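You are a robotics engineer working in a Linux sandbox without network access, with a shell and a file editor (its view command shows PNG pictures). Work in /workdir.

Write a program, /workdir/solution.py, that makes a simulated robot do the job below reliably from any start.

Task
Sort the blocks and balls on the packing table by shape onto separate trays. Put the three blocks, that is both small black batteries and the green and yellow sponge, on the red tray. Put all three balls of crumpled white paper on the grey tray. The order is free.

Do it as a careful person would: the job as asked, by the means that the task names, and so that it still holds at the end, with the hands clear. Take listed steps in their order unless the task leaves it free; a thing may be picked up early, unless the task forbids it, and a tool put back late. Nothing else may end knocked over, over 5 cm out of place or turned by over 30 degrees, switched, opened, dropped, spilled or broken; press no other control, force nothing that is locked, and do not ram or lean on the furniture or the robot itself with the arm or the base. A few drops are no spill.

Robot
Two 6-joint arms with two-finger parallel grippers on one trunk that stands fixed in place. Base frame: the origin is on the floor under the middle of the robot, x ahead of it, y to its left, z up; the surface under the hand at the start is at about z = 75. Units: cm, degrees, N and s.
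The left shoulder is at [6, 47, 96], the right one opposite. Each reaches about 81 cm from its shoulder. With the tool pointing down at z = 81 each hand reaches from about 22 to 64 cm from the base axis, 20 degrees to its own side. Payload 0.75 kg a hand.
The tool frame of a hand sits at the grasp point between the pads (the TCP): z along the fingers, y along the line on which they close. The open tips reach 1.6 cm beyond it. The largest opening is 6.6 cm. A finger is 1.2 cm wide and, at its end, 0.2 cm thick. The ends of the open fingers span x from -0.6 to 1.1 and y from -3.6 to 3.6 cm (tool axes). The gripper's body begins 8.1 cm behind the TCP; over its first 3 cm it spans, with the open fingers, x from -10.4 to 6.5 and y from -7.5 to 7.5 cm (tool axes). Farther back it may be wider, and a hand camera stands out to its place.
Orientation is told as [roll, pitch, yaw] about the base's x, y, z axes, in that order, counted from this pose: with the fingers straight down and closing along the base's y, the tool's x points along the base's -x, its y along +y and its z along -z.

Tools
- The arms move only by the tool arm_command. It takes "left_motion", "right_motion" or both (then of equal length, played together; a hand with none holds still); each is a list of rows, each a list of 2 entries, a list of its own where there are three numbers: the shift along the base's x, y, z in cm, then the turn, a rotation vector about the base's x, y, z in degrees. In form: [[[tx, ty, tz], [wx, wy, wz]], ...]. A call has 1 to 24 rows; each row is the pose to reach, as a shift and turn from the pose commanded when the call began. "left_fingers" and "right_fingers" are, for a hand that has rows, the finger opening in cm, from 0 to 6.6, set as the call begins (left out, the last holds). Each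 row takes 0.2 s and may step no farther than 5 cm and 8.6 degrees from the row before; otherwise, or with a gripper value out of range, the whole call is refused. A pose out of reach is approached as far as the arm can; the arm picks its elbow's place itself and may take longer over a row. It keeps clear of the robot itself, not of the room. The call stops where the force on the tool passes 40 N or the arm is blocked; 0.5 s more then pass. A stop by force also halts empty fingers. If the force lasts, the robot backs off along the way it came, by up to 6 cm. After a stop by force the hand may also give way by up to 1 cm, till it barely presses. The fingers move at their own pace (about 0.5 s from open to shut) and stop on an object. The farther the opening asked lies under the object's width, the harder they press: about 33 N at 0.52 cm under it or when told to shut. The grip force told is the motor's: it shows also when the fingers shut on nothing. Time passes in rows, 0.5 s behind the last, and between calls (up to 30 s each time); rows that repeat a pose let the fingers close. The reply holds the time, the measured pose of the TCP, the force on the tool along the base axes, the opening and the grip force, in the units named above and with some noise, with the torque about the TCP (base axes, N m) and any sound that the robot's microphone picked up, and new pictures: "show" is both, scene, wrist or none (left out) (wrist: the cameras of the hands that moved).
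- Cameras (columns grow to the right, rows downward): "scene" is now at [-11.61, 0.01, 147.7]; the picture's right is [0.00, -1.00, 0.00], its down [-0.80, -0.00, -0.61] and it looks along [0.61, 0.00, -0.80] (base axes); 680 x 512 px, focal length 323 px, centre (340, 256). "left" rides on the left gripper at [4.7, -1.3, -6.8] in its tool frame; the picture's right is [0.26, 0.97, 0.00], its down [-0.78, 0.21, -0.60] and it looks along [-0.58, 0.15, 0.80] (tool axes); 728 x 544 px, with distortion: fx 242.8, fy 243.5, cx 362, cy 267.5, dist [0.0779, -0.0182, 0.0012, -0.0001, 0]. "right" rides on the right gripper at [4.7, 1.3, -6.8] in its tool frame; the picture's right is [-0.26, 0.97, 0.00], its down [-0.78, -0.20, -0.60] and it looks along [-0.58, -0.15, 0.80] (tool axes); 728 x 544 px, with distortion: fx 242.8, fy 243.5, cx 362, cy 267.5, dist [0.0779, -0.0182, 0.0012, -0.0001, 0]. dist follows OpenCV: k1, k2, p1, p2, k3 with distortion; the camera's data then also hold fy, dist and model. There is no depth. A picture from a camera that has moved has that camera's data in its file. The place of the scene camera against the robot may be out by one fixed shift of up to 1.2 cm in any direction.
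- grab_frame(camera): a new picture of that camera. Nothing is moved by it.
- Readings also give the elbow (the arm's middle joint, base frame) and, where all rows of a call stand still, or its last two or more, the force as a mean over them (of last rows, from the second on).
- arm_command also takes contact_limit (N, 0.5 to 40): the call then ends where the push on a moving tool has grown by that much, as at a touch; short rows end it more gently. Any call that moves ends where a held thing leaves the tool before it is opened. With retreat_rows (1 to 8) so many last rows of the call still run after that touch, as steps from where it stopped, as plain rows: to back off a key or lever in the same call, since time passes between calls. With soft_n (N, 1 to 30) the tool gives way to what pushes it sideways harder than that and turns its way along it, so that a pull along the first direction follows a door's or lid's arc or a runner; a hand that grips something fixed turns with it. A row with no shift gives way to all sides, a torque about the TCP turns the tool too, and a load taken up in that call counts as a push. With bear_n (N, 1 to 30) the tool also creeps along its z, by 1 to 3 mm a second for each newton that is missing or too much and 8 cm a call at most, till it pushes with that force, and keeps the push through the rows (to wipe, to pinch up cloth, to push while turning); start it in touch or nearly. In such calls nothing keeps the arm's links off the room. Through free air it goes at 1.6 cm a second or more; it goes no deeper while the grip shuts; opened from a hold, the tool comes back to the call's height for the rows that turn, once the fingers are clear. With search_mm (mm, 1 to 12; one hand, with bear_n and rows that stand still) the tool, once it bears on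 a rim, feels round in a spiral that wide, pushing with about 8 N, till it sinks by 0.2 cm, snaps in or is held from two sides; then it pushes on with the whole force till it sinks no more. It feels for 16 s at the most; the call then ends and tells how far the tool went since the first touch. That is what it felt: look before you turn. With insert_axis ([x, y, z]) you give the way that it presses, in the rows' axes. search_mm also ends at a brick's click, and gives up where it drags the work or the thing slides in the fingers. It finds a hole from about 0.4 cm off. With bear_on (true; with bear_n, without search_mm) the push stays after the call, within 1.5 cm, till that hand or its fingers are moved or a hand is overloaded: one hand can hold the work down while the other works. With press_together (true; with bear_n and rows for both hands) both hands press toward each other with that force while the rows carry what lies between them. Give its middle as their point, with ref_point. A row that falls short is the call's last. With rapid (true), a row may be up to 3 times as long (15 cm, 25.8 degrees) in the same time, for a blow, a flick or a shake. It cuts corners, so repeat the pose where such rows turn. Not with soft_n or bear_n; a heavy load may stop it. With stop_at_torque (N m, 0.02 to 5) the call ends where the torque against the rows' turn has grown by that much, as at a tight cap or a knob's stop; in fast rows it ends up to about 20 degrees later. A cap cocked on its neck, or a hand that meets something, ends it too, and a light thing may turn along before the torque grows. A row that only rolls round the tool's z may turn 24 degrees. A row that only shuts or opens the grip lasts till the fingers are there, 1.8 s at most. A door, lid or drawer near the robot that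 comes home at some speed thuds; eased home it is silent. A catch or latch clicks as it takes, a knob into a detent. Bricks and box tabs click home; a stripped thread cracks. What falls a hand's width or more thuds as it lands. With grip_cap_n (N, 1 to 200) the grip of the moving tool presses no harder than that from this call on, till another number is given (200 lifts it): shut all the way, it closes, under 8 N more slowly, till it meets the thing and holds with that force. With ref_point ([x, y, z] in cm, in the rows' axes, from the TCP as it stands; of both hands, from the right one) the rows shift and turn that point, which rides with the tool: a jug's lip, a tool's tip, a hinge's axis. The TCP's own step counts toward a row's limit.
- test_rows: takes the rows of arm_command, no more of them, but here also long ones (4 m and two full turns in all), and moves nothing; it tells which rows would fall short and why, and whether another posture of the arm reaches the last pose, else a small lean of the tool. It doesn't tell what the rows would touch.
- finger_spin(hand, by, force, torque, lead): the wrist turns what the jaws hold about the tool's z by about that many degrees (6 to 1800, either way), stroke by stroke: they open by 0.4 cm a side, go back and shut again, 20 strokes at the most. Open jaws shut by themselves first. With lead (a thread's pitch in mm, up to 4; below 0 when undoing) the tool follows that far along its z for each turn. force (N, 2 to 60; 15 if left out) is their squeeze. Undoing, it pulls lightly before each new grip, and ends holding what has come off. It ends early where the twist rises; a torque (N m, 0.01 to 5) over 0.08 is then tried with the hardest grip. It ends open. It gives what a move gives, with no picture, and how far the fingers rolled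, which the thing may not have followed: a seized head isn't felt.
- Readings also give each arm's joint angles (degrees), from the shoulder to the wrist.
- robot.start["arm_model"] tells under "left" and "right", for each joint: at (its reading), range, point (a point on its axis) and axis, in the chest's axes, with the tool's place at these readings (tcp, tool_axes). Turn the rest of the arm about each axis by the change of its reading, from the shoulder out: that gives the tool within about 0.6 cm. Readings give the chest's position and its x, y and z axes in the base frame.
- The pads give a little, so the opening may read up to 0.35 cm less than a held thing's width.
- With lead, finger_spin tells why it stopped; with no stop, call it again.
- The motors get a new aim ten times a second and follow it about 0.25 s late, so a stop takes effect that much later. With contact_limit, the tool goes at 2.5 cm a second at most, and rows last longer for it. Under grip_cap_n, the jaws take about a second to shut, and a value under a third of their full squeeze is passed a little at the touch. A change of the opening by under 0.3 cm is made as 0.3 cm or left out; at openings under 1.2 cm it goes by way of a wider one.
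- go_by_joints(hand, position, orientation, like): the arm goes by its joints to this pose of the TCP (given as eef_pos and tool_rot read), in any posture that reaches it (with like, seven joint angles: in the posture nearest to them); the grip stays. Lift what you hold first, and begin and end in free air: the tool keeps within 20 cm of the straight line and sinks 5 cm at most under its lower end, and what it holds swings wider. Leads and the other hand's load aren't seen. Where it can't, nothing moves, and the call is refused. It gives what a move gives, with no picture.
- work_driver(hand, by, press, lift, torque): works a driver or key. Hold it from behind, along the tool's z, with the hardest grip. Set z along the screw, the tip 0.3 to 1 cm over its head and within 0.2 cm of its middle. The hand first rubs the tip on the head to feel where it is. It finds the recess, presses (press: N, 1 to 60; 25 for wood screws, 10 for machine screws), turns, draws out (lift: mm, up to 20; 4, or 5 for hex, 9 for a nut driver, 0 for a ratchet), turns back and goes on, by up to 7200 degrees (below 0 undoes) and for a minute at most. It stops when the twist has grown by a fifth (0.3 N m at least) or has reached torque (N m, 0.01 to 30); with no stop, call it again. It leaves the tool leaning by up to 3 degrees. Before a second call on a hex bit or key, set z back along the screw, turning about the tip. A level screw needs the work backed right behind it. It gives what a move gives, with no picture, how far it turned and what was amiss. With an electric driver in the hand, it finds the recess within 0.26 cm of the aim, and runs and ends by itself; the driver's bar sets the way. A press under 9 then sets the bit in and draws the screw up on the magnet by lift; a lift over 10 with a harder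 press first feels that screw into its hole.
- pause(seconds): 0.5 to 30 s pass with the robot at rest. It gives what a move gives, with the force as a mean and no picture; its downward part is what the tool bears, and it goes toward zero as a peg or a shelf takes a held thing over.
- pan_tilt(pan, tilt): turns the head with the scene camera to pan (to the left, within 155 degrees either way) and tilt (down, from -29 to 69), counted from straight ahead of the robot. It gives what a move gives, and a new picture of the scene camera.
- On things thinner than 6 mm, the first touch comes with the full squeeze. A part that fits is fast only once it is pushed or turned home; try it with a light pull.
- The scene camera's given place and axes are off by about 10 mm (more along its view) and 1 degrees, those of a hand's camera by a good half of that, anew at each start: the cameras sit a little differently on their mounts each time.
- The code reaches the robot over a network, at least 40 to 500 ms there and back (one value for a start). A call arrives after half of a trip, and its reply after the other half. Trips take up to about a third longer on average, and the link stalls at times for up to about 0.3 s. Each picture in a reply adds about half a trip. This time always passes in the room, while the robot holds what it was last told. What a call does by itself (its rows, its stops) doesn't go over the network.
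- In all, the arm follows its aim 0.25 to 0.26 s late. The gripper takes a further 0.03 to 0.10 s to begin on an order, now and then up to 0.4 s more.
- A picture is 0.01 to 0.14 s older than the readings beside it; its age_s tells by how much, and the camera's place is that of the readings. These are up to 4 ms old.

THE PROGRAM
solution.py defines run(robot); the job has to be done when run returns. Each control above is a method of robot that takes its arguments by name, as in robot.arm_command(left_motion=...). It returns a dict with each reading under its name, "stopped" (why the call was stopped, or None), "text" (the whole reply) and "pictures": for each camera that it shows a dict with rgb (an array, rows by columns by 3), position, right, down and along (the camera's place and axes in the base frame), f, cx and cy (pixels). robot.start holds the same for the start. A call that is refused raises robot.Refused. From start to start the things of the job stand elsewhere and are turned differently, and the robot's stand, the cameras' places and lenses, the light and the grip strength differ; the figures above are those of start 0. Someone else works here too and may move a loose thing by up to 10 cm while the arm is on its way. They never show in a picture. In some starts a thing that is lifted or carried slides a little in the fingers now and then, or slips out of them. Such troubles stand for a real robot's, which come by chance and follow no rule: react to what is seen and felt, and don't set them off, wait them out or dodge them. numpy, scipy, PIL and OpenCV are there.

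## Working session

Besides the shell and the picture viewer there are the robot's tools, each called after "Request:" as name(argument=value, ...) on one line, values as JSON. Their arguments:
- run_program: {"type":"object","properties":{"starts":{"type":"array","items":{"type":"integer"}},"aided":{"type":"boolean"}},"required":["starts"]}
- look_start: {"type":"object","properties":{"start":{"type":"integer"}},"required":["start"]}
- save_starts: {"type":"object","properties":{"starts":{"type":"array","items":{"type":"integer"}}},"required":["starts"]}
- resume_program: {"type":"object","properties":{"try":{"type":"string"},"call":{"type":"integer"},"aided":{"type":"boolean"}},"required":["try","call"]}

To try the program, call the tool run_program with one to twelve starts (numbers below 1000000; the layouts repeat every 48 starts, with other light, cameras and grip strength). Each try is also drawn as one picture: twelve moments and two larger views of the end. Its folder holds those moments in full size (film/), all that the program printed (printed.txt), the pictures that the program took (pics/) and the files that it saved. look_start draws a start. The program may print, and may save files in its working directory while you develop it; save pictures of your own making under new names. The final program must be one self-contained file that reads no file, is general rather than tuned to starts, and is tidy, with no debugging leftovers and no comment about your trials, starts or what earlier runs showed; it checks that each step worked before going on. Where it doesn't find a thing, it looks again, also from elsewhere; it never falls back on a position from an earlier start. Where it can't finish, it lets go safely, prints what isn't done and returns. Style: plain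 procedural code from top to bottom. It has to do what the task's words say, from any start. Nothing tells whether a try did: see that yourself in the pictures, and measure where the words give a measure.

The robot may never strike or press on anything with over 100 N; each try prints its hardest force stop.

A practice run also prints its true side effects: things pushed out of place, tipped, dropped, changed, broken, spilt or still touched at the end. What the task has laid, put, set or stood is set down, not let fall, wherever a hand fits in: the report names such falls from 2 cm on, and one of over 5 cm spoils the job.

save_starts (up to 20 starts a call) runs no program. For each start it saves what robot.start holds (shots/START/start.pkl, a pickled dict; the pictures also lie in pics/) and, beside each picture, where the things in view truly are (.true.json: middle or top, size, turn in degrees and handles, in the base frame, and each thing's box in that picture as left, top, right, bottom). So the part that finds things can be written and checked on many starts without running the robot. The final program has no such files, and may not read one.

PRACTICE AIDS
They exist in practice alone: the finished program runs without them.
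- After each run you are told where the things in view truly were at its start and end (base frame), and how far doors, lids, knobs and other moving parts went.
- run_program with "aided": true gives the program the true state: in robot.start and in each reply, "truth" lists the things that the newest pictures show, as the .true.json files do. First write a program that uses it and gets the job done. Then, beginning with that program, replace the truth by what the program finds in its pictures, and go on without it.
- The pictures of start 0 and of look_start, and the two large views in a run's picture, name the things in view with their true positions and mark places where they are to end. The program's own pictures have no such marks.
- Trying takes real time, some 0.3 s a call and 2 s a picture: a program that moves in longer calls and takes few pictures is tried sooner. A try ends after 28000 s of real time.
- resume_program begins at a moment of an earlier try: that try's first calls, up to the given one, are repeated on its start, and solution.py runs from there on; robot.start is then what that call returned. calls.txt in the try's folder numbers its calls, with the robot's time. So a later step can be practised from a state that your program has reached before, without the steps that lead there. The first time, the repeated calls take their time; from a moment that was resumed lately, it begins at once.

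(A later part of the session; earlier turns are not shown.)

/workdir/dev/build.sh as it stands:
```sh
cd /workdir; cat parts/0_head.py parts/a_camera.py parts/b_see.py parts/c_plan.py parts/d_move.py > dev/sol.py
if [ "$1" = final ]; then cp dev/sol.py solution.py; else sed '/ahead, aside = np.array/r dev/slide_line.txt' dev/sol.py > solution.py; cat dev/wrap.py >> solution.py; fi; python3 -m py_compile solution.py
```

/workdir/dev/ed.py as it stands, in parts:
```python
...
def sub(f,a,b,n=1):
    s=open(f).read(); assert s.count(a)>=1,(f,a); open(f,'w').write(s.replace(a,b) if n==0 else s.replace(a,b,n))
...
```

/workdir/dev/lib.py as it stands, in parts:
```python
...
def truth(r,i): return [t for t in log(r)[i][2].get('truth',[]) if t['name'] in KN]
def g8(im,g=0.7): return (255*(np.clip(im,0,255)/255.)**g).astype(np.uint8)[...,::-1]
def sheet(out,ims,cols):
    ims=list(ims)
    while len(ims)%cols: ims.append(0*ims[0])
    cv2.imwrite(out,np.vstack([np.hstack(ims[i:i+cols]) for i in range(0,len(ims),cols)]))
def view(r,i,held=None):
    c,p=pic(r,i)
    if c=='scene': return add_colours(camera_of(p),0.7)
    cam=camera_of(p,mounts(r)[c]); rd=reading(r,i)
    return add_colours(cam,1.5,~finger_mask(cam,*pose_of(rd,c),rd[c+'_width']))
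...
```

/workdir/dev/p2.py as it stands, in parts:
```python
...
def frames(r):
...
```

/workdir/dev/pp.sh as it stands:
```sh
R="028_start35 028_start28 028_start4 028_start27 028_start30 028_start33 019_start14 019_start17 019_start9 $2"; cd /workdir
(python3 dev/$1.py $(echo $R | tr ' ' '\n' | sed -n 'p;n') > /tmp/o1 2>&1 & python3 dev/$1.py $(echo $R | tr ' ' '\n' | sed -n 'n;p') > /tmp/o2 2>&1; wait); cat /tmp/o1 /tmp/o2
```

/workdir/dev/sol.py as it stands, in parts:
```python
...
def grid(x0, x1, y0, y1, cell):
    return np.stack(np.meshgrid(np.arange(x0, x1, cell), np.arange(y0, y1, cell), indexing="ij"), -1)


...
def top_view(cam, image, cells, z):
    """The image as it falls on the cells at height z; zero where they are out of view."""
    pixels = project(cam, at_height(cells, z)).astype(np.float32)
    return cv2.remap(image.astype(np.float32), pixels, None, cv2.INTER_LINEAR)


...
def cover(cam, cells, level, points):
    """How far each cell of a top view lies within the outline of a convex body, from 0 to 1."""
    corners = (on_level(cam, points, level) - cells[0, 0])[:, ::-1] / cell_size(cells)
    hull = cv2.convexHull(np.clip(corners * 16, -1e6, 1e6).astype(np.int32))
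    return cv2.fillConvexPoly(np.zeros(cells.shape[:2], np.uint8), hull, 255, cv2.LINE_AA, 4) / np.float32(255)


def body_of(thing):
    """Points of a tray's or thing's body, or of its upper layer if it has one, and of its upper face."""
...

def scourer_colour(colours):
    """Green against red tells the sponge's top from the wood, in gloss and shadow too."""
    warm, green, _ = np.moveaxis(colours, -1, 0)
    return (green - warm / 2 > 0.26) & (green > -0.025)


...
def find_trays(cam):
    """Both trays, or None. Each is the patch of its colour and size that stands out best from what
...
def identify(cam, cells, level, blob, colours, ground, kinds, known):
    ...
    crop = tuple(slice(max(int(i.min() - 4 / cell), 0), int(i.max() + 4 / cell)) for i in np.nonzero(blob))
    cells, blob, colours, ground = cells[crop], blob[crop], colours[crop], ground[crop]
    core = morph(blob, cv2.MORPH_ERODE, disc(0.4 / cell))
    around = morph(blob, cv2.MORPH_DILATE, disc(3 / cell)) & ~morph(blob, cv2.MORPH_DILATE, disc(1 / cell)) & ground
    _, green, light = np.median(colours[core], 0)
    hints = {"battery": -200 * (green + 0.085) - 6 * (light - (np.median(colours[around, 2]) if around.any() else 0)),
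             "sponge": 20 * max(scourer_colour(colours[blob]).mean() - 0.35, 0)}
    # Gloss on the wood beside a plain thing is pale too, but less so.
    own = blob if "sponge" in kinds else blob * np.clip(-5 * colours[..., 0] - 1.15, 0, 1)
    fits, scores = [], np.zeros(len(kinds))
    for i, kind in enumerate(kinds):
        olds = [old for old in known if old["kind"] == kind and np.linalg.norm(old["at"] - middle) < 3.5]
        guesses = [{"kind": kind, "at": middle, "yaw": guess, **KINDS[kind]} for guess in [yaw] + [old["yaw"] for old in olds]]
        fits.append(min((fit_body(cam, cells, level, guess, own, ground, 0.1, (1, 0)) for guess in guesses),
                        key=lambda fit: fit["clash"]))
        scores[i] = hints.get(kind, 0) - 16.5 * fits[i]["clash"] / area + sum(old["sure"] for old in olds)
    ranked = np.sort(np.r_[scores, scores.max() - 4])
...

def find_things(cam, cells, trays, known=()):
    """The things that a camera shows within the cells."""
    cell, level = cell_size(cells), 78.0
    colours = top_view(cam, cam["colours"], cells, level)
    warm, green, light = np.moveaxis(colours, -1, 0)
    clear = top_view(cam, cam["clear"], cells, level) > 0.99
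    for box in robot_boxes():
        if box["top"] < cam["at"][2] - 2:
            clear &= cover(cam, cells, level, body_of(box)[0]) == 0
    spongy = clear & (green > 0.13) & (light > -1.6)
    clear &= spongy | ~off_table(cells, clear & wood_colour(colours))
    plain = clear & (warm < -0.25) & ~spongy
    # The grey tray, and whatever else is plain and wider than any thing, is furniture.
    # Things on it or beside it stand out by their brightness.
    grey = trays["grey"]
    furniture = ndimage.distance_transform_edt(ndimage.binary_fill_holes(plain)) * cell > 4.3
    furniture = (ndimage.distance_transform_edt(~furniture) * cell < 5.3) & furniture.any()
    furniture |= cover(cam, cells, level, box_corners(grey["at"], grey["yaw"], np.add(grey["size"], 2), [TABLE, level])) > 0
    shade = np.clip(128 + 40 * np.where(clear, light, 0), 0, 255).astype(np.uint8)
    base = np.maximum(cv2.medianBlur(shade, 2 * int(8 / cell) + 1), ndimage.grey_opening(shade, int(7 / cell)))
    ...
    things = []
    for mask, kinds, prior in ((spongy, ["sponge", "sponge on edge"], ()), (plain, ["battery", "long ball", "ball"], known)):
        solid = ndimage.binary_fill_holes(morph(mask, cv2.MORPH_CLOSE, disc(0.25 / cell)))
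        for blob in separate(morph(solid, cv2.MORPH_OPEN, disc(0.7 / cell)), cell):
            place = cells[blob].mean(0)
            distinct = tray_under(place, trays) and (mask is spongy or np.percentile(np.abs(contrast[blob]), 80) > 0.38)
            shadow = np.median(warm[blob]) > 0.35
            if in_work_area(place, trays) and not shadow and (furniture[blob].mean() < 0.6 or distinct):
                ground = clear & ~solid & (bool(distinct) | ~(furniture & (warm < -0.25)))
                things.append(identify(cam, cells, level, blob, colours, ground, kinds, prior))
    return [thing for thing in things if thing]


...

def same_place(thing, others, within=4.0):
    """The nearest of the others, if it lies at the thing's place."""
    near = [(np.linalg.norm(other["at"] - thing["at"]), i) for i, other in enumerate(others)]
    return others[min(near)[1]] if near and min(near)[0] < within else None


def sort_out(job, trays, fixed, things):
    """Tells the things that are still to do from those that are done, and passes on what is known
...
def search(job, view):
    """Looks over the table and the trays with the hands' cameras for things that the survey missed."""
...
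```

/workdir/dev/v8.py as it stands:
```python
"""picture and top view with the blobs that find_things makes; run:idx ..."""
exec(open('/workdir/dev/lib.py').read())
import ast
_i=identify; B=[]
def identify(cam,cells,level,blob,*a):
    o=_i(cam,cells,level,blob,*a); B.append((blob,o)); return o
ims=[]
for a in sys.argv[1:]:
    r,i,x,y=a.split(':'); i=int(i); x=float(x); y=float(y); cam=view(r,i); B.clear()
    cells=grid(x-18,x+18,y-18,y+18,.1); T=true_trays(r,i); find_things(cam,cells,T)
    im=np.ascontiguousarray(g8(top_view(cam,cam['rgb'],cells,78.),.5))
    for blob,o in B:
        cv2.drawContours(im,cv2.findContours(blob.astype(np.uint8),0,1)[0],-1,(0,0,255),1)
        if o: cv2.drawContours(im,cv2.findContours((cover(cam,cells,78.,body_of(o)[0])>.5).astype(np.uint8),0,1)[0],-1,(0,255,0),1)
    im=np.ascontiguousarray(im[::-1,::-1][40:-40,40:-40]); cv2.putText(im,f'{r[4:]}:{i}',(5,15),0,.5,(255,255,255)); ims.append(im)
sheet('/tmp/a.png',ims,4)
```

View /tmp/a.png

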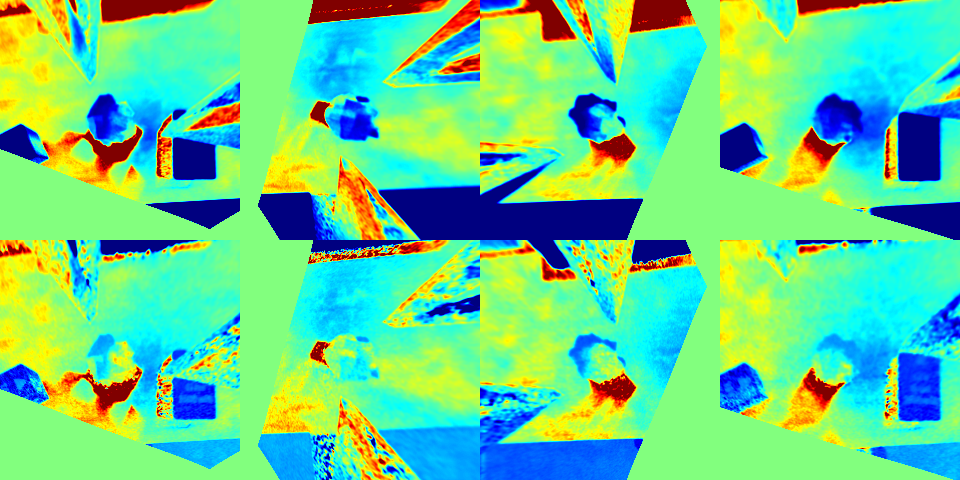

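```bash
cd /workdir && ls runs | tr '\n' ' '; cat > /tmp/w.py <<'E'
exec(open('/workdir/dev/p2.py').read().split('A=[]')[0])
import matplotlib; matplotlib.use('Agg'); import matplotlib.pyplot as plt
R="028_start35 028_start28 028_start4 028_start27 028_start30 028_start33 019_start14 019_start17 019_start9 030_start121 030_start15 030_start97 030_start108 030_start135 030_start96 030_start134 030_start106".split()
fig,ax=plt.subplots(3,6,figsize=(16,8),sharex=True,sharey=True)
for r,a in zip(R,ax.ravel()):
    Wd=[];Bl=[]
    for d in frames(r):
        if d['th']['kind']!='ball': continue
        cam=d['cam']; th=d['th']; x,y=th['at']
        s=same_place(th,find_things(cam,grid(x-18,x+18,y-18,y+18,.1),d['trays'],[th]),5)
        c0=s['at'] if s else np.array(d['t']['centre'][:2])+[-.5,-1]
        cells=grid(c0[0]-7,c0[0]+7,c0[1]-7,c0[1]+7,.2); c=top_view(cam,cam['colours'],cells,78.); ok=top_view(cam,cam['clear'],cells,78.)>.99
        dd=np.linalg.norm(cells-c0,axis=-1); Wd.append(c[ok&(dd>3.3)&(dd<4.5)]); Bl.append(c[ok&(dd<1.9)])
    Wd=np.vstack(Wd);Bl=np.vstack(Bl)
    a.plot(Wd[:,2],Wd[:,0],',',c='orange'); a.plot(Bl[:,2],Bl[:,0],',',c='b'); a.set_title(r[4:]); a.set_xlim(-2.5,1.2); a.set_ylim(-.8,.8); a.plot([-2.5,1.2],[-.25,-.25],'k',lw=.5); a.plot([-1.3,-.2],[.025,-.25],'r',lw=.5)
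plt.tight_layout(); plt.savefig('/tmp/a.png',dpi=90)
E
python3 /tmp/w.py
```

```text
004_start0 005_start1 005_start10 005_start2 005_start7 006_start3 007_start2 008_start2 008_start4 008_start5 008_start6 009_start2 010_start2 011_start2 012_start5 013_start5 014_start2 014_start4 014_start5 014_start6 015_start4 016_start12 016_start2 016_start4 016_start5 017_start10 017_start12 017_start2 017_start3 017_start4 017_start5 018_start10 018_start30 018_start39 018_start4 019_start14 019_start17 019_start27 019_start30 019_start4 019_start9 020_start12 020_start2 020_start30 020_start9 021_start12 021_start30 021_start9 022_start30 023_start12 023_start2 023_start30 023_start9 024_start2 025_start30 026_start2 026_start30 026_start9 027_start53 027_start60 027_start75 028_start27 028_start28 028_start30 028_start33 028_start35 028_start4 029_start15 029_start19 029_start34 029_start37 029_start40 029_start45 030_start106 030_start108 030_start121 030_start134 030_start135 030_start15 030_start96 030_start97 031_start106 031_start121 032_start106 032_start121 032_start135 032_start4 033_start121 033_start15 033_start4 Traceback (most recent call last):
  File "/tmp/w.py", line 2, in <module>
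    import matplotlib; matplotlib.use('Agg'); import matplotlib.pyplot as plt
    ^^^^^^^^^^^^^^^^^
ModuleNotFoundError: No module named 'matplotlib'
```

View /tmp/a.png

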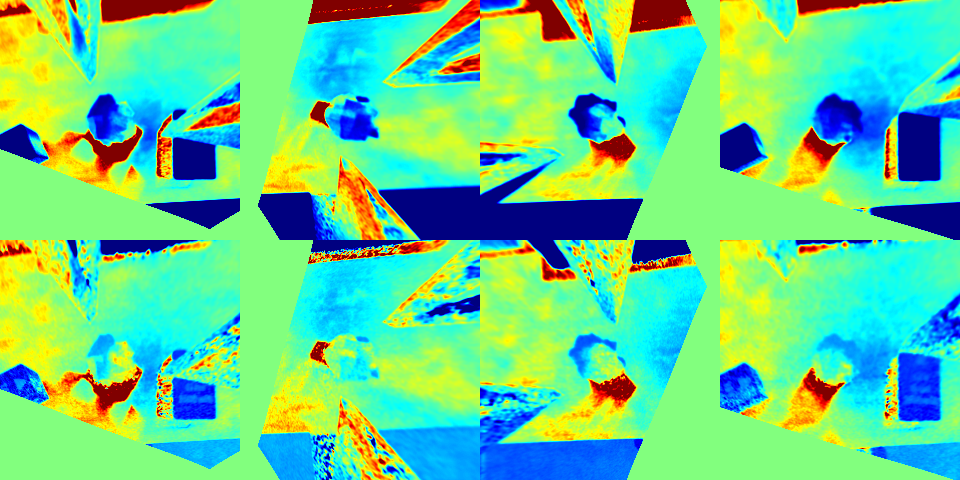

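```bash
cd /workdir && cat > /tmp/w.py <<'E'
exec(open('/workdir/dev/p2.py').read().split('A=[]')[0])
R="028_start35 028_start28 028_start4 028_start27 028_start30 028_start33 019_start14 019_start17 019_start9 030_start121 030_start15 030_start97 030_start108 030_start135 030_start96 030_start134 030_start106".split()
ims=[]
def px(l,w): return np.clip(((np.asarray(l)+2.5)*65).astype(int),0,239),np.clip(((0.8-np.asarray(w))*150).astype(int),0,239)
for r in R:
    Wd=[];Bl=[]
    for d in frames(r):
        if d['th']['kind']!='ball': continue
        cam=d['cam']; th=d['th']; x,y=th['at']
        s=same_place(th,find_things(cam,grid(x-18,x+18,y-18,y+18,.1),d['trays'],[th]),5)
        c0=s['at'] if s else np.array(d['t']['centre'][:2])+[-.5,-1]
        cells=grid(c0[0]-7,c0[0]+7,c0[1]-7,c0[1]+7,.1); c=top_view(cam,cam['colours'],cells,78.); ok=top_view(cam,cam['clear'],cells,78.)>.99
        dd=np.linalg.norm(cells-c0,axis=-1); Wd.append(c[ok&(dd>3.3)&(dd<4.5)]); Bl.append(c[ok&(dd<1.9)])
    if not Wd: continue
    Wd=np.vstack(Wd);Bl=np.vstack(Bl); im=np.full((240,240,3),255,np.uint8)
    x,y=px(Wd[:,2],Wd[:,0]); im[y,x]=(0,140,255); x,y=px(Bl[:,2],Bl[:,0]); im[y,x]=(255,0,0)
    for a,b,col in (((-2.5,-.25),(1.2,-.25),(0,0,0)),((-1.3,.025),(-.2,-.25),(0,0,255)),((0,-.8),(0,.8),(0,0,0))):
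        cv2.line(im,tuple(map(int,px(*a))),tuple(map(int,px(*b))),col)
    cv2.putText(im,r[4:],(5,235),0,.5,(0,0,0)); im[0]=0; im[:,0]=0; ims.append(im)
sheet('/tmp/a.png',ims,6)
E
python3 /tmp/w.py
```

```text
(no output)
```

View /tmp/a.png

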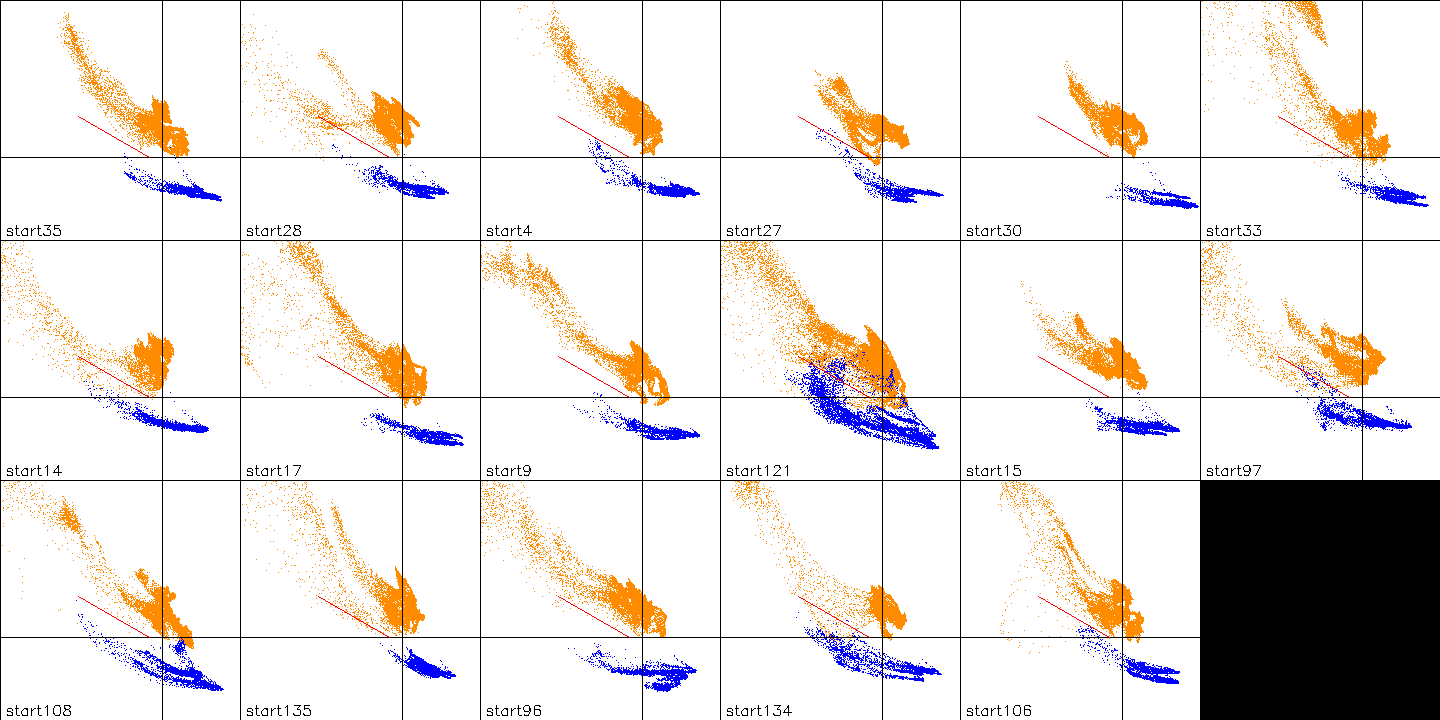

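```bash
cd /workdir && cat dev/ed.py; X="030_start121 030_start15 030_start97 030_start108 030_start135 030_start96 030_start134 030_start106"; echo BEFORE; sh dev/pp.sh p2 "$X"; python3 - <<'E'
exec(open('/workdir/dev/ed.py').read())
sub(B,'''def scourer_colour(colours):''','''def paleness(colours):
    """How much cooler than the wood a colour is. The table's own light warms whatever lies in shadow."""
    return -colours[..., 0] - 0.17 * np.clip(colours[..., 2], -1.2, 0.4)


def scourer_colour(colours):''')
sub(B,"np.clip(-5 * colours[..., 0] - 1.15, 0, 1)","np.clip(5 * paleness(colours) - 1.1, 0, 1)")
sub(B,"plain = clear & (warm < -0.25) & ~spongy","pale = paleness(colours) > 0.26\n    plain = clear & pale & ~spongy")
sub(B,"~(furniture & (warm < -0.25))","~(furniture & pale)")
E
echo AFTER; sh dev/pp.sh p2 "$X"
```

```text
H,A,B,C,D=('/workdir/parts/'+x+'.py' for x in('0_head','a_camera','b_see','c_plan','d_move'))
def sub(f,a,b,n=1):
    s=open(f).read(); assert s.count(a)>=1,(f,a); open(f,'w').write(s.replace(a,b) if n==0 else s.replace(a,b,n))
def redef(f,name,text):
    import re
    s=open(f).read(); m=re.search(r'^def '+name+r'\(.*?(?=\n\n\n|\Z)',s,re.S|re.M); open(f,'w').write(s[:m.start()]+text.strip('\n')+s[m.end():])
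BEFORE
98 [0.37 0.62 2.63]
028_start27 21 long ball [-0.   0.8] -13
030_start121 53 ball None
030_start121 275 ball None
030_start121 400 ball None
90 [0.32 0.66 3.45]
AFTER
98 [0.36 0.61 2.49]
028_start27 21 long ball [0.12 1.03] -17
93 [0.34 0.65 3.66]
```

```bash
cd /workdir && X="030_start121 030_start15 030_start97 030_start108 030_start135 030_start96 030_start134 030_start106"; sh dev/pp.sh p3 "$X"; python3 dev/v8.py 030_start121:53:32:3 030_start121:275:32:3 030_start121:400:32:3 030_start121:51:32:3 028_start27:21:$(python3 -c "
import re
L=open('/workdir/runs/028_start27/trace.txt').read()
m=re.search(r'PLAN long ball\[(.*?), (.*?)\]',L); print(m[1]+':'+m[2])")
```

```text
start35 144:long ballT>ball 167:long ballT>ball 263:long ballT>ball
start4 49:long ballT>ball 81:long ballT>ball 114:long ballT>ball 143:long ballT>ball 153:long ballT>ball 183:long ballT>ball
start14 47:long ballT>ball 77:long ballT>ball 107:long ballT>ball 169:long ballT>ball 199:long ballT>ball 232:long ballT>ball
start9 115:long ballT>ball 149:long ballT>ball 218:long ballT>ball 334:long ballT>ball
start15 49:long ballT>ball 117:long ballT>ball 149:long ballT>ball
start108 47:long ballT>ball 78:long ballT>ball 108:ballT>long ball 136:ballT>long ball 166:ballT>long ball 220:ballT>long ball
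start96 47:long ballT>ball 79:long ballT>ball 107:long ballT>ball 139:long ballT>ball 148:long ballT>ball 178:long ballT>ball
start106 49:long ballT>ball 79:long ballT>ball 112:long ballT>ball 144:long ballT>ball 177:long ballT>ball 283:long ballT>ball
378 2.9358948064912997 11.84550095036468 [0.39 1.27 4.  ]
start28 26:+ball[ 41. -19.] 119:ballT>long ball
start27 53:long ballT>ball 86:long ballT>ball 118:long ballT>ball 148:long ballT>ball 178:long ballT>ball 237:long ballT>ball
start33 75:long ballT>ball 105:long ballT>ball 138:long ballT>ball 192:long ballT>ball 223:long ballT>ball
start17 16:battery>long ball 48:battery>long ball 78:battery>long ball 191:battery>long ball 221:battery>long ball 221:long ballT>ball 227:battery>long ball 227:long ballT>ball
start121 48:long ballT>ball 57:long ballT>ball 88:long ballT>ball 120:long ballT>ball 153:long ballT>ball 268:long ballT>ball
start97 47:long ballT>ball 76:long ballT>ball 108:long ballT>ball 139:long ballT>ball 169:long ballT>ball 247:long ballT>ball
start135 49:long ballT>ball 80:long ballT>ball 112:long ballT>ball 112:ballT>None 144:long ballT>ball 144:ballT>None 175:long ballT>ball 175:ballT>None 229:long ballT>ball 229:ballT>None
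start134 79:long ballT>ball 110:long ballT>ball 166:long ballT>ball 195:long ballT>ball 226:long ballT>ball
336 5.301344449513547 19.263396077795107 [0.05 2.14 4.  ]
```

View /tmp/a.png

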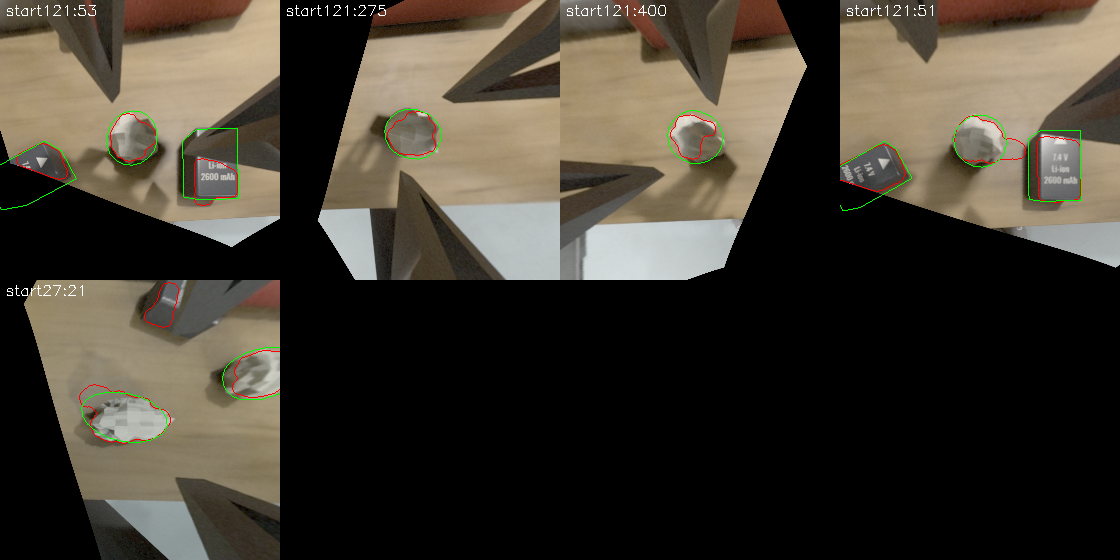

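```bash
cd /workdir && cp parts/b_see.py /tmp/b_new.py && cp old5/b_see.py parts/b_see.py && python3 dev/p3.py 028_start28 019_start17 030_start135 | cut -c1-300; cp /tmp/b_new.py parts/b_see.py; grep -m2 SURVEY runs/019_start17/trace.txt | cut -c1-600; grep -n "SURVEY" runs/028_start28/trace.txt | cut -c1-500 | head -4;  python3 - <<'E'
exec(open('/workdir/dev/lib.py').read())
print([(t['name'],t['centre']) for t in truth('028_start28',26)]); print([(t['name'],t['centre']) for t in truth('019_start17',16)])
E
python3 dev/v8.py 028_start28:26:41:-19 019_start17:16:35:0 019_start17:16:35:-25 030_start135:112:60:22
```

```text
start17 16:battery>long ball 48:battery>long ball 78:battery>long ball 191:battery>long ball 221:battery>long ball 221:long ballT>ball 227:battery>long ball 227:long ballT>ball
start135 49:long ballT>ball 80:long ballT>ball 112:long ballT>ball 112:ballT>None 144:long ballT>ball 144:ballT>None 175:long ballT>ball 175:ballT>None 229:long ballT>ball 229:ballT>None
126 6.776188927148746 21.207707578270004 [0.29 1.91 2.91]
SURVEY ({'red': [60.6, -15.4, 0.8], 'grey': [58.4, 6.7, -1.2]}, 9, 'todo', ['sponge[26.28, -42.48]y-5 s4.0 v0.94 c70/5', 'long ball[22.93, -21.16]y49 s0.4 v0.76 c28/5', 'ball[27.48, 20.66]y28 s4.0 v0.99 c21/6', 'ball[29.11, -3.4]y19 s4.0 v0.99 c21/6', 'long ball[31.03, 8.81]y64 s2.9 v0.99 c35/6', 'battery[37.73, -0.92]y-6 s4.0 v0.98 c30/5'], 'done', [])
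SURVEY ({'red': [59.9, -14.8, 1.0], 'grey': [57.7, 7.4, -0.9]}, 9, 'todo', ['sponge[25.45, -41.85]y-4 s4.0 v0.87 c68/4', 'long ball[22.23, -20.61]y51 s0.8 v0.65 c24/4', 'ball[26.77, 21.28]y13 s4.0 v0.99 c21/6', 'ball[28.5, -2.75]y11 s4.0 v0.99 c22/6', 'long ball[30.31, 9.41]y62 s2.9 v0.99 c35/6', 'battery[36.96, -0.34]y-7 s4.0 v0.98 c30/5'], 'done', [])
5:SURVEY ({'red': [61.2, -15.9, -0.0], 'grey': [58.6, 5.4, -1.9]}, 9, 'todo', ['sponge[27.57, -34.71]y25 s4.0 v1.00 c71/5', 'long ball[23.71, 15.82]y-54 s2.2 v0.87 c32/5', 'ball[28.47, -10.21]y-62 s4.0 v0.98 c18/8', 'ball[30.67, 29.06]y39 s4.0 v0.99 c18/9', 'battery[34.48, -1.58]y76 s4.0 v0.99 c24/8', 'battery[38.63, -25.72]y1 s4.0 v0.99 c28/5'], 'done', [])
23:SURVEY ({'red': [58.9, -14.9, -0.0], 'grey': [56.3, 6.4, -1.3]}, 9, 'todo', ['sponge[25.3, -33.69]y25 s4.0 v0.87 c65/4', 'long ball[21.5, 16.95]y-57 s1.8 v0.46 c17/3', 'ball[26.35, -9.28]y-60 s4.0 v0.99 c19/8', 'ball[28.48, 30.13]y34 s4.0 v0.99 c18/9', 'battery[32.19, -0.65]y76 s4.0 v0.99 c24/7', 'battery[36.4, -24.68]y-2 s4.0 v0.99 c28/5'], 'done', [])
41:SURVEY ({'red': [58.9, -14.9, 0.0], 'grey': [56.3, 6.4, -1.5]}, 9, 'todo', ['sponge[25.33, -33.69]y26 s4.0 v0.87 c65/4', 'long ball[21.51, 16.94]y-58 s3.6 v0.46 c17/3', 'ball[26.3, -9.29]y-6 s4.0 v0.99 c18/8', 'ball[28.41, 30.09]y40 s4.0 v0.99 c19/9', 'battery[32.18, -0.66]y77 s4.0 v0.99 c25/7', 'battery[37.36, -17.79]y-4 s3.7 v0.99 c29/5'], 'done', [])
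84:SURVEY ({'red': [58.9, -14.8, 0.1], 'grey': [55.7, 6.3, -1.1]}, 9, 'todo', ['sponge[25.31, -33.69]y25 s4.0 v0.87 c65/4', 'long ball[21.51, 16.93]y-57 s4.0 v0.47 c17/3', 'ball[28.5, 30.09]y51 s4.0 v0.98 c18/9', 'battery[32.22, -0.62]y76 s4.0 v0.98 c24/8', 'battery[37.41, -17.83]y-3 s4.0 v0.99 c29/5'], 'done', ['ball[47.99, 2.58]y1 s4.0 v0.97 c16/12'])
[('printer battery', [38.6, -17.5, 76.5]), ('printer battery', [33.9, 0.2, 76.5]), ('sponge', [26.1, -33.6, 76.6]), ('crumpled wrapper', [23.5, 18.0, 77.0]), ('paper ball', [27.4, -8.6, 77.2]), ('paper ball', [30.4, 31.8, 77.2])]
[('printer battery', [22.9, -19.6, 76.5]), ('printer battery', [37.9, -0.3, 76.5]), ('sponge', [25.5, -41.1, 76.6]), ('crumpled wrapper', [31.2, 9.6, 77.0]), ('paper ball', [29.1, -2.5, 77.2]), ('paper ball', [27.9, 21.3, 77.2])]
```

View /tmp/a.png

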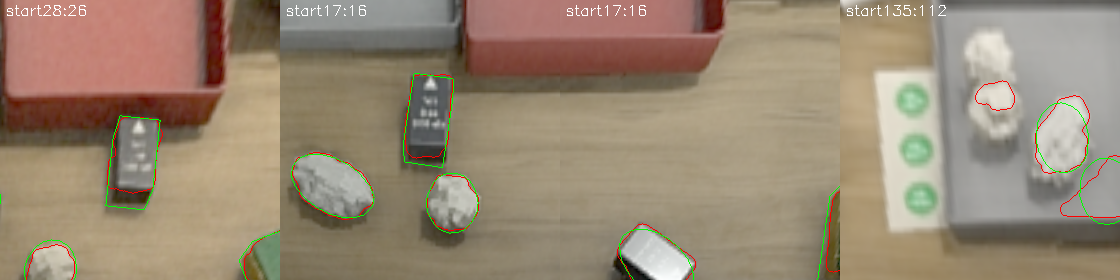

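```bash
cd /workdir && cat > dev/v10.py <<'E'
"""scene frame, with found trays: blobs; run:idx:x:y"""
exec(open('/workdir/dev/lib.py').read())
_i=identify; B=[]
def identify(cam,cells,level,blob,*a):
    o=_i(cam,cells,level,blob,*a); B.append((blob,o)); return o
ims=[]
for a in sys.argv[1:]:
    r,i=a.split(':')[:2]; i=int(i); cam=view(r,i); B.clear()
    cells=grid(12,90,-66,66,.25); T=find_trays(cam); find_things(cam,cells,T)
    im=cv2.resize(g8(top_view(cam,cam['rgb'],cells,78.),.6),None,fx=2,fy=2)
    up=lambda m:cv2.resize(m.astype(np.uint8),None,fx=2,fy=2)
    for blob,o in B:
        cv2.drawContours(im,cv2.findContours(up(blob),0,1)[0],-1,(0,0,255),1)
        if o: cv2.drawContours(im,cv2.findContours(up(cover(cam,cells,78.,body_of(o)[0])>.5),0,1)[0],-1,(0,255,0),1); print(a,o['kind'],o['at'],round(o['sure'],1),round(o['shown'],2))
    im=np.ascontiguousarray(im[::-1,::-1][120:,100:-100]); cv2.putText(im,f'{r[4:]}:{i}',(5,15),0,.5,(255,255,255)); ims.append(im)
sheet('/tmp/a.png',ims,min(2,len(ims)))
E
python3 dev/v10.py 028_start28:26
```

```text
028_start28:26 sponge [ 27.54 -34.72] 4.0 0.97
028_start28:26 long ball [23.57 15.78] 2.2 0.85
028_start28:26 ball [ 28.34 -10.17] 4.0 0.97
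028_start28:26 ball [30.54 29.07] 4.0 0.98
028_start28:26 battery [34.4  -1.64] 4.0 0.98
028_start28:26 battery [ 40.41 -18.6 ] 4.0 0.56
028_start28:26 ball [ 40.68 -18.78] 0.9 0.68
```

View /tmp/a.png

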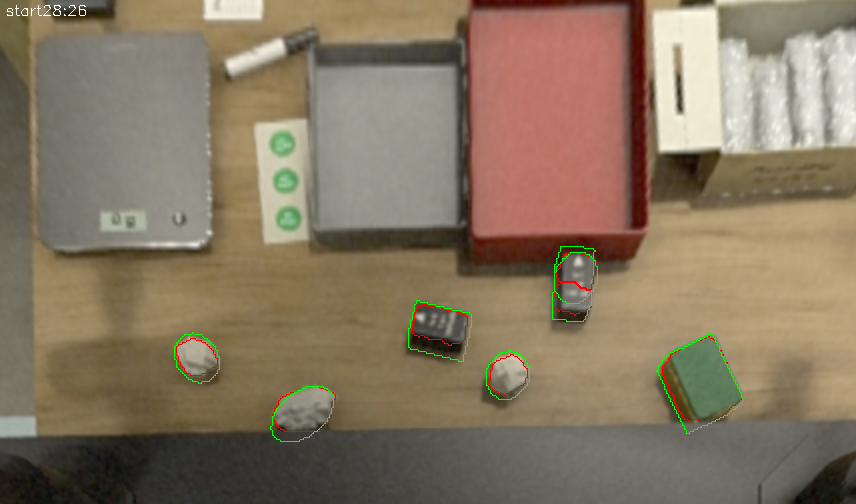

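```bash
cd /workdir && python3 - <<'E'
exec(open('/workdir/dev/ed.py').read())
sub(B,"    return [thing for thing in things if thing]\n",'''    things = sorted(filter(None, things), key=lambda thing: -thing["sure"])
    return [thing for i, thing in enumerate(things) if not same_place(thing, things[:i], 2.5)]
''')
sp='''def same_place(thing, others, within=4.0):
    """The nearest of the others, if it lies at the thing's place."""
    near = [(np.linalg.norm(other["at"] - thing["at"]), i) for i, other in enumerate(others)]
    return others[min(near)[1]] if near and min(near)[0] < within else None


'''
sub(D,sp,'')
sub(B,'def find_things(',sp+'def find_things(')
E
python3 dev/v10.py 028_start28:26; sh dev/build.sh
```

```text
028_start28:26 sponge [ 27.54 -34.72] 4.0 0.97
028_start28:26 long ball [23.57 15.78] 2.2 0.85
028_start28:26 ball [ 28.34 -10.17] 4.0 0.97
028_start28:26 ball [30.54 29.07] 4.0 0.98
028_start28:26 battery [34.4  -1.64] 4.0 0.98
028_start28:26 battery [ 40.41 -18.6 ] 4.0 0.56
028_start28:26 ball [ 40.68 -18.78] 0.9 0.68
```

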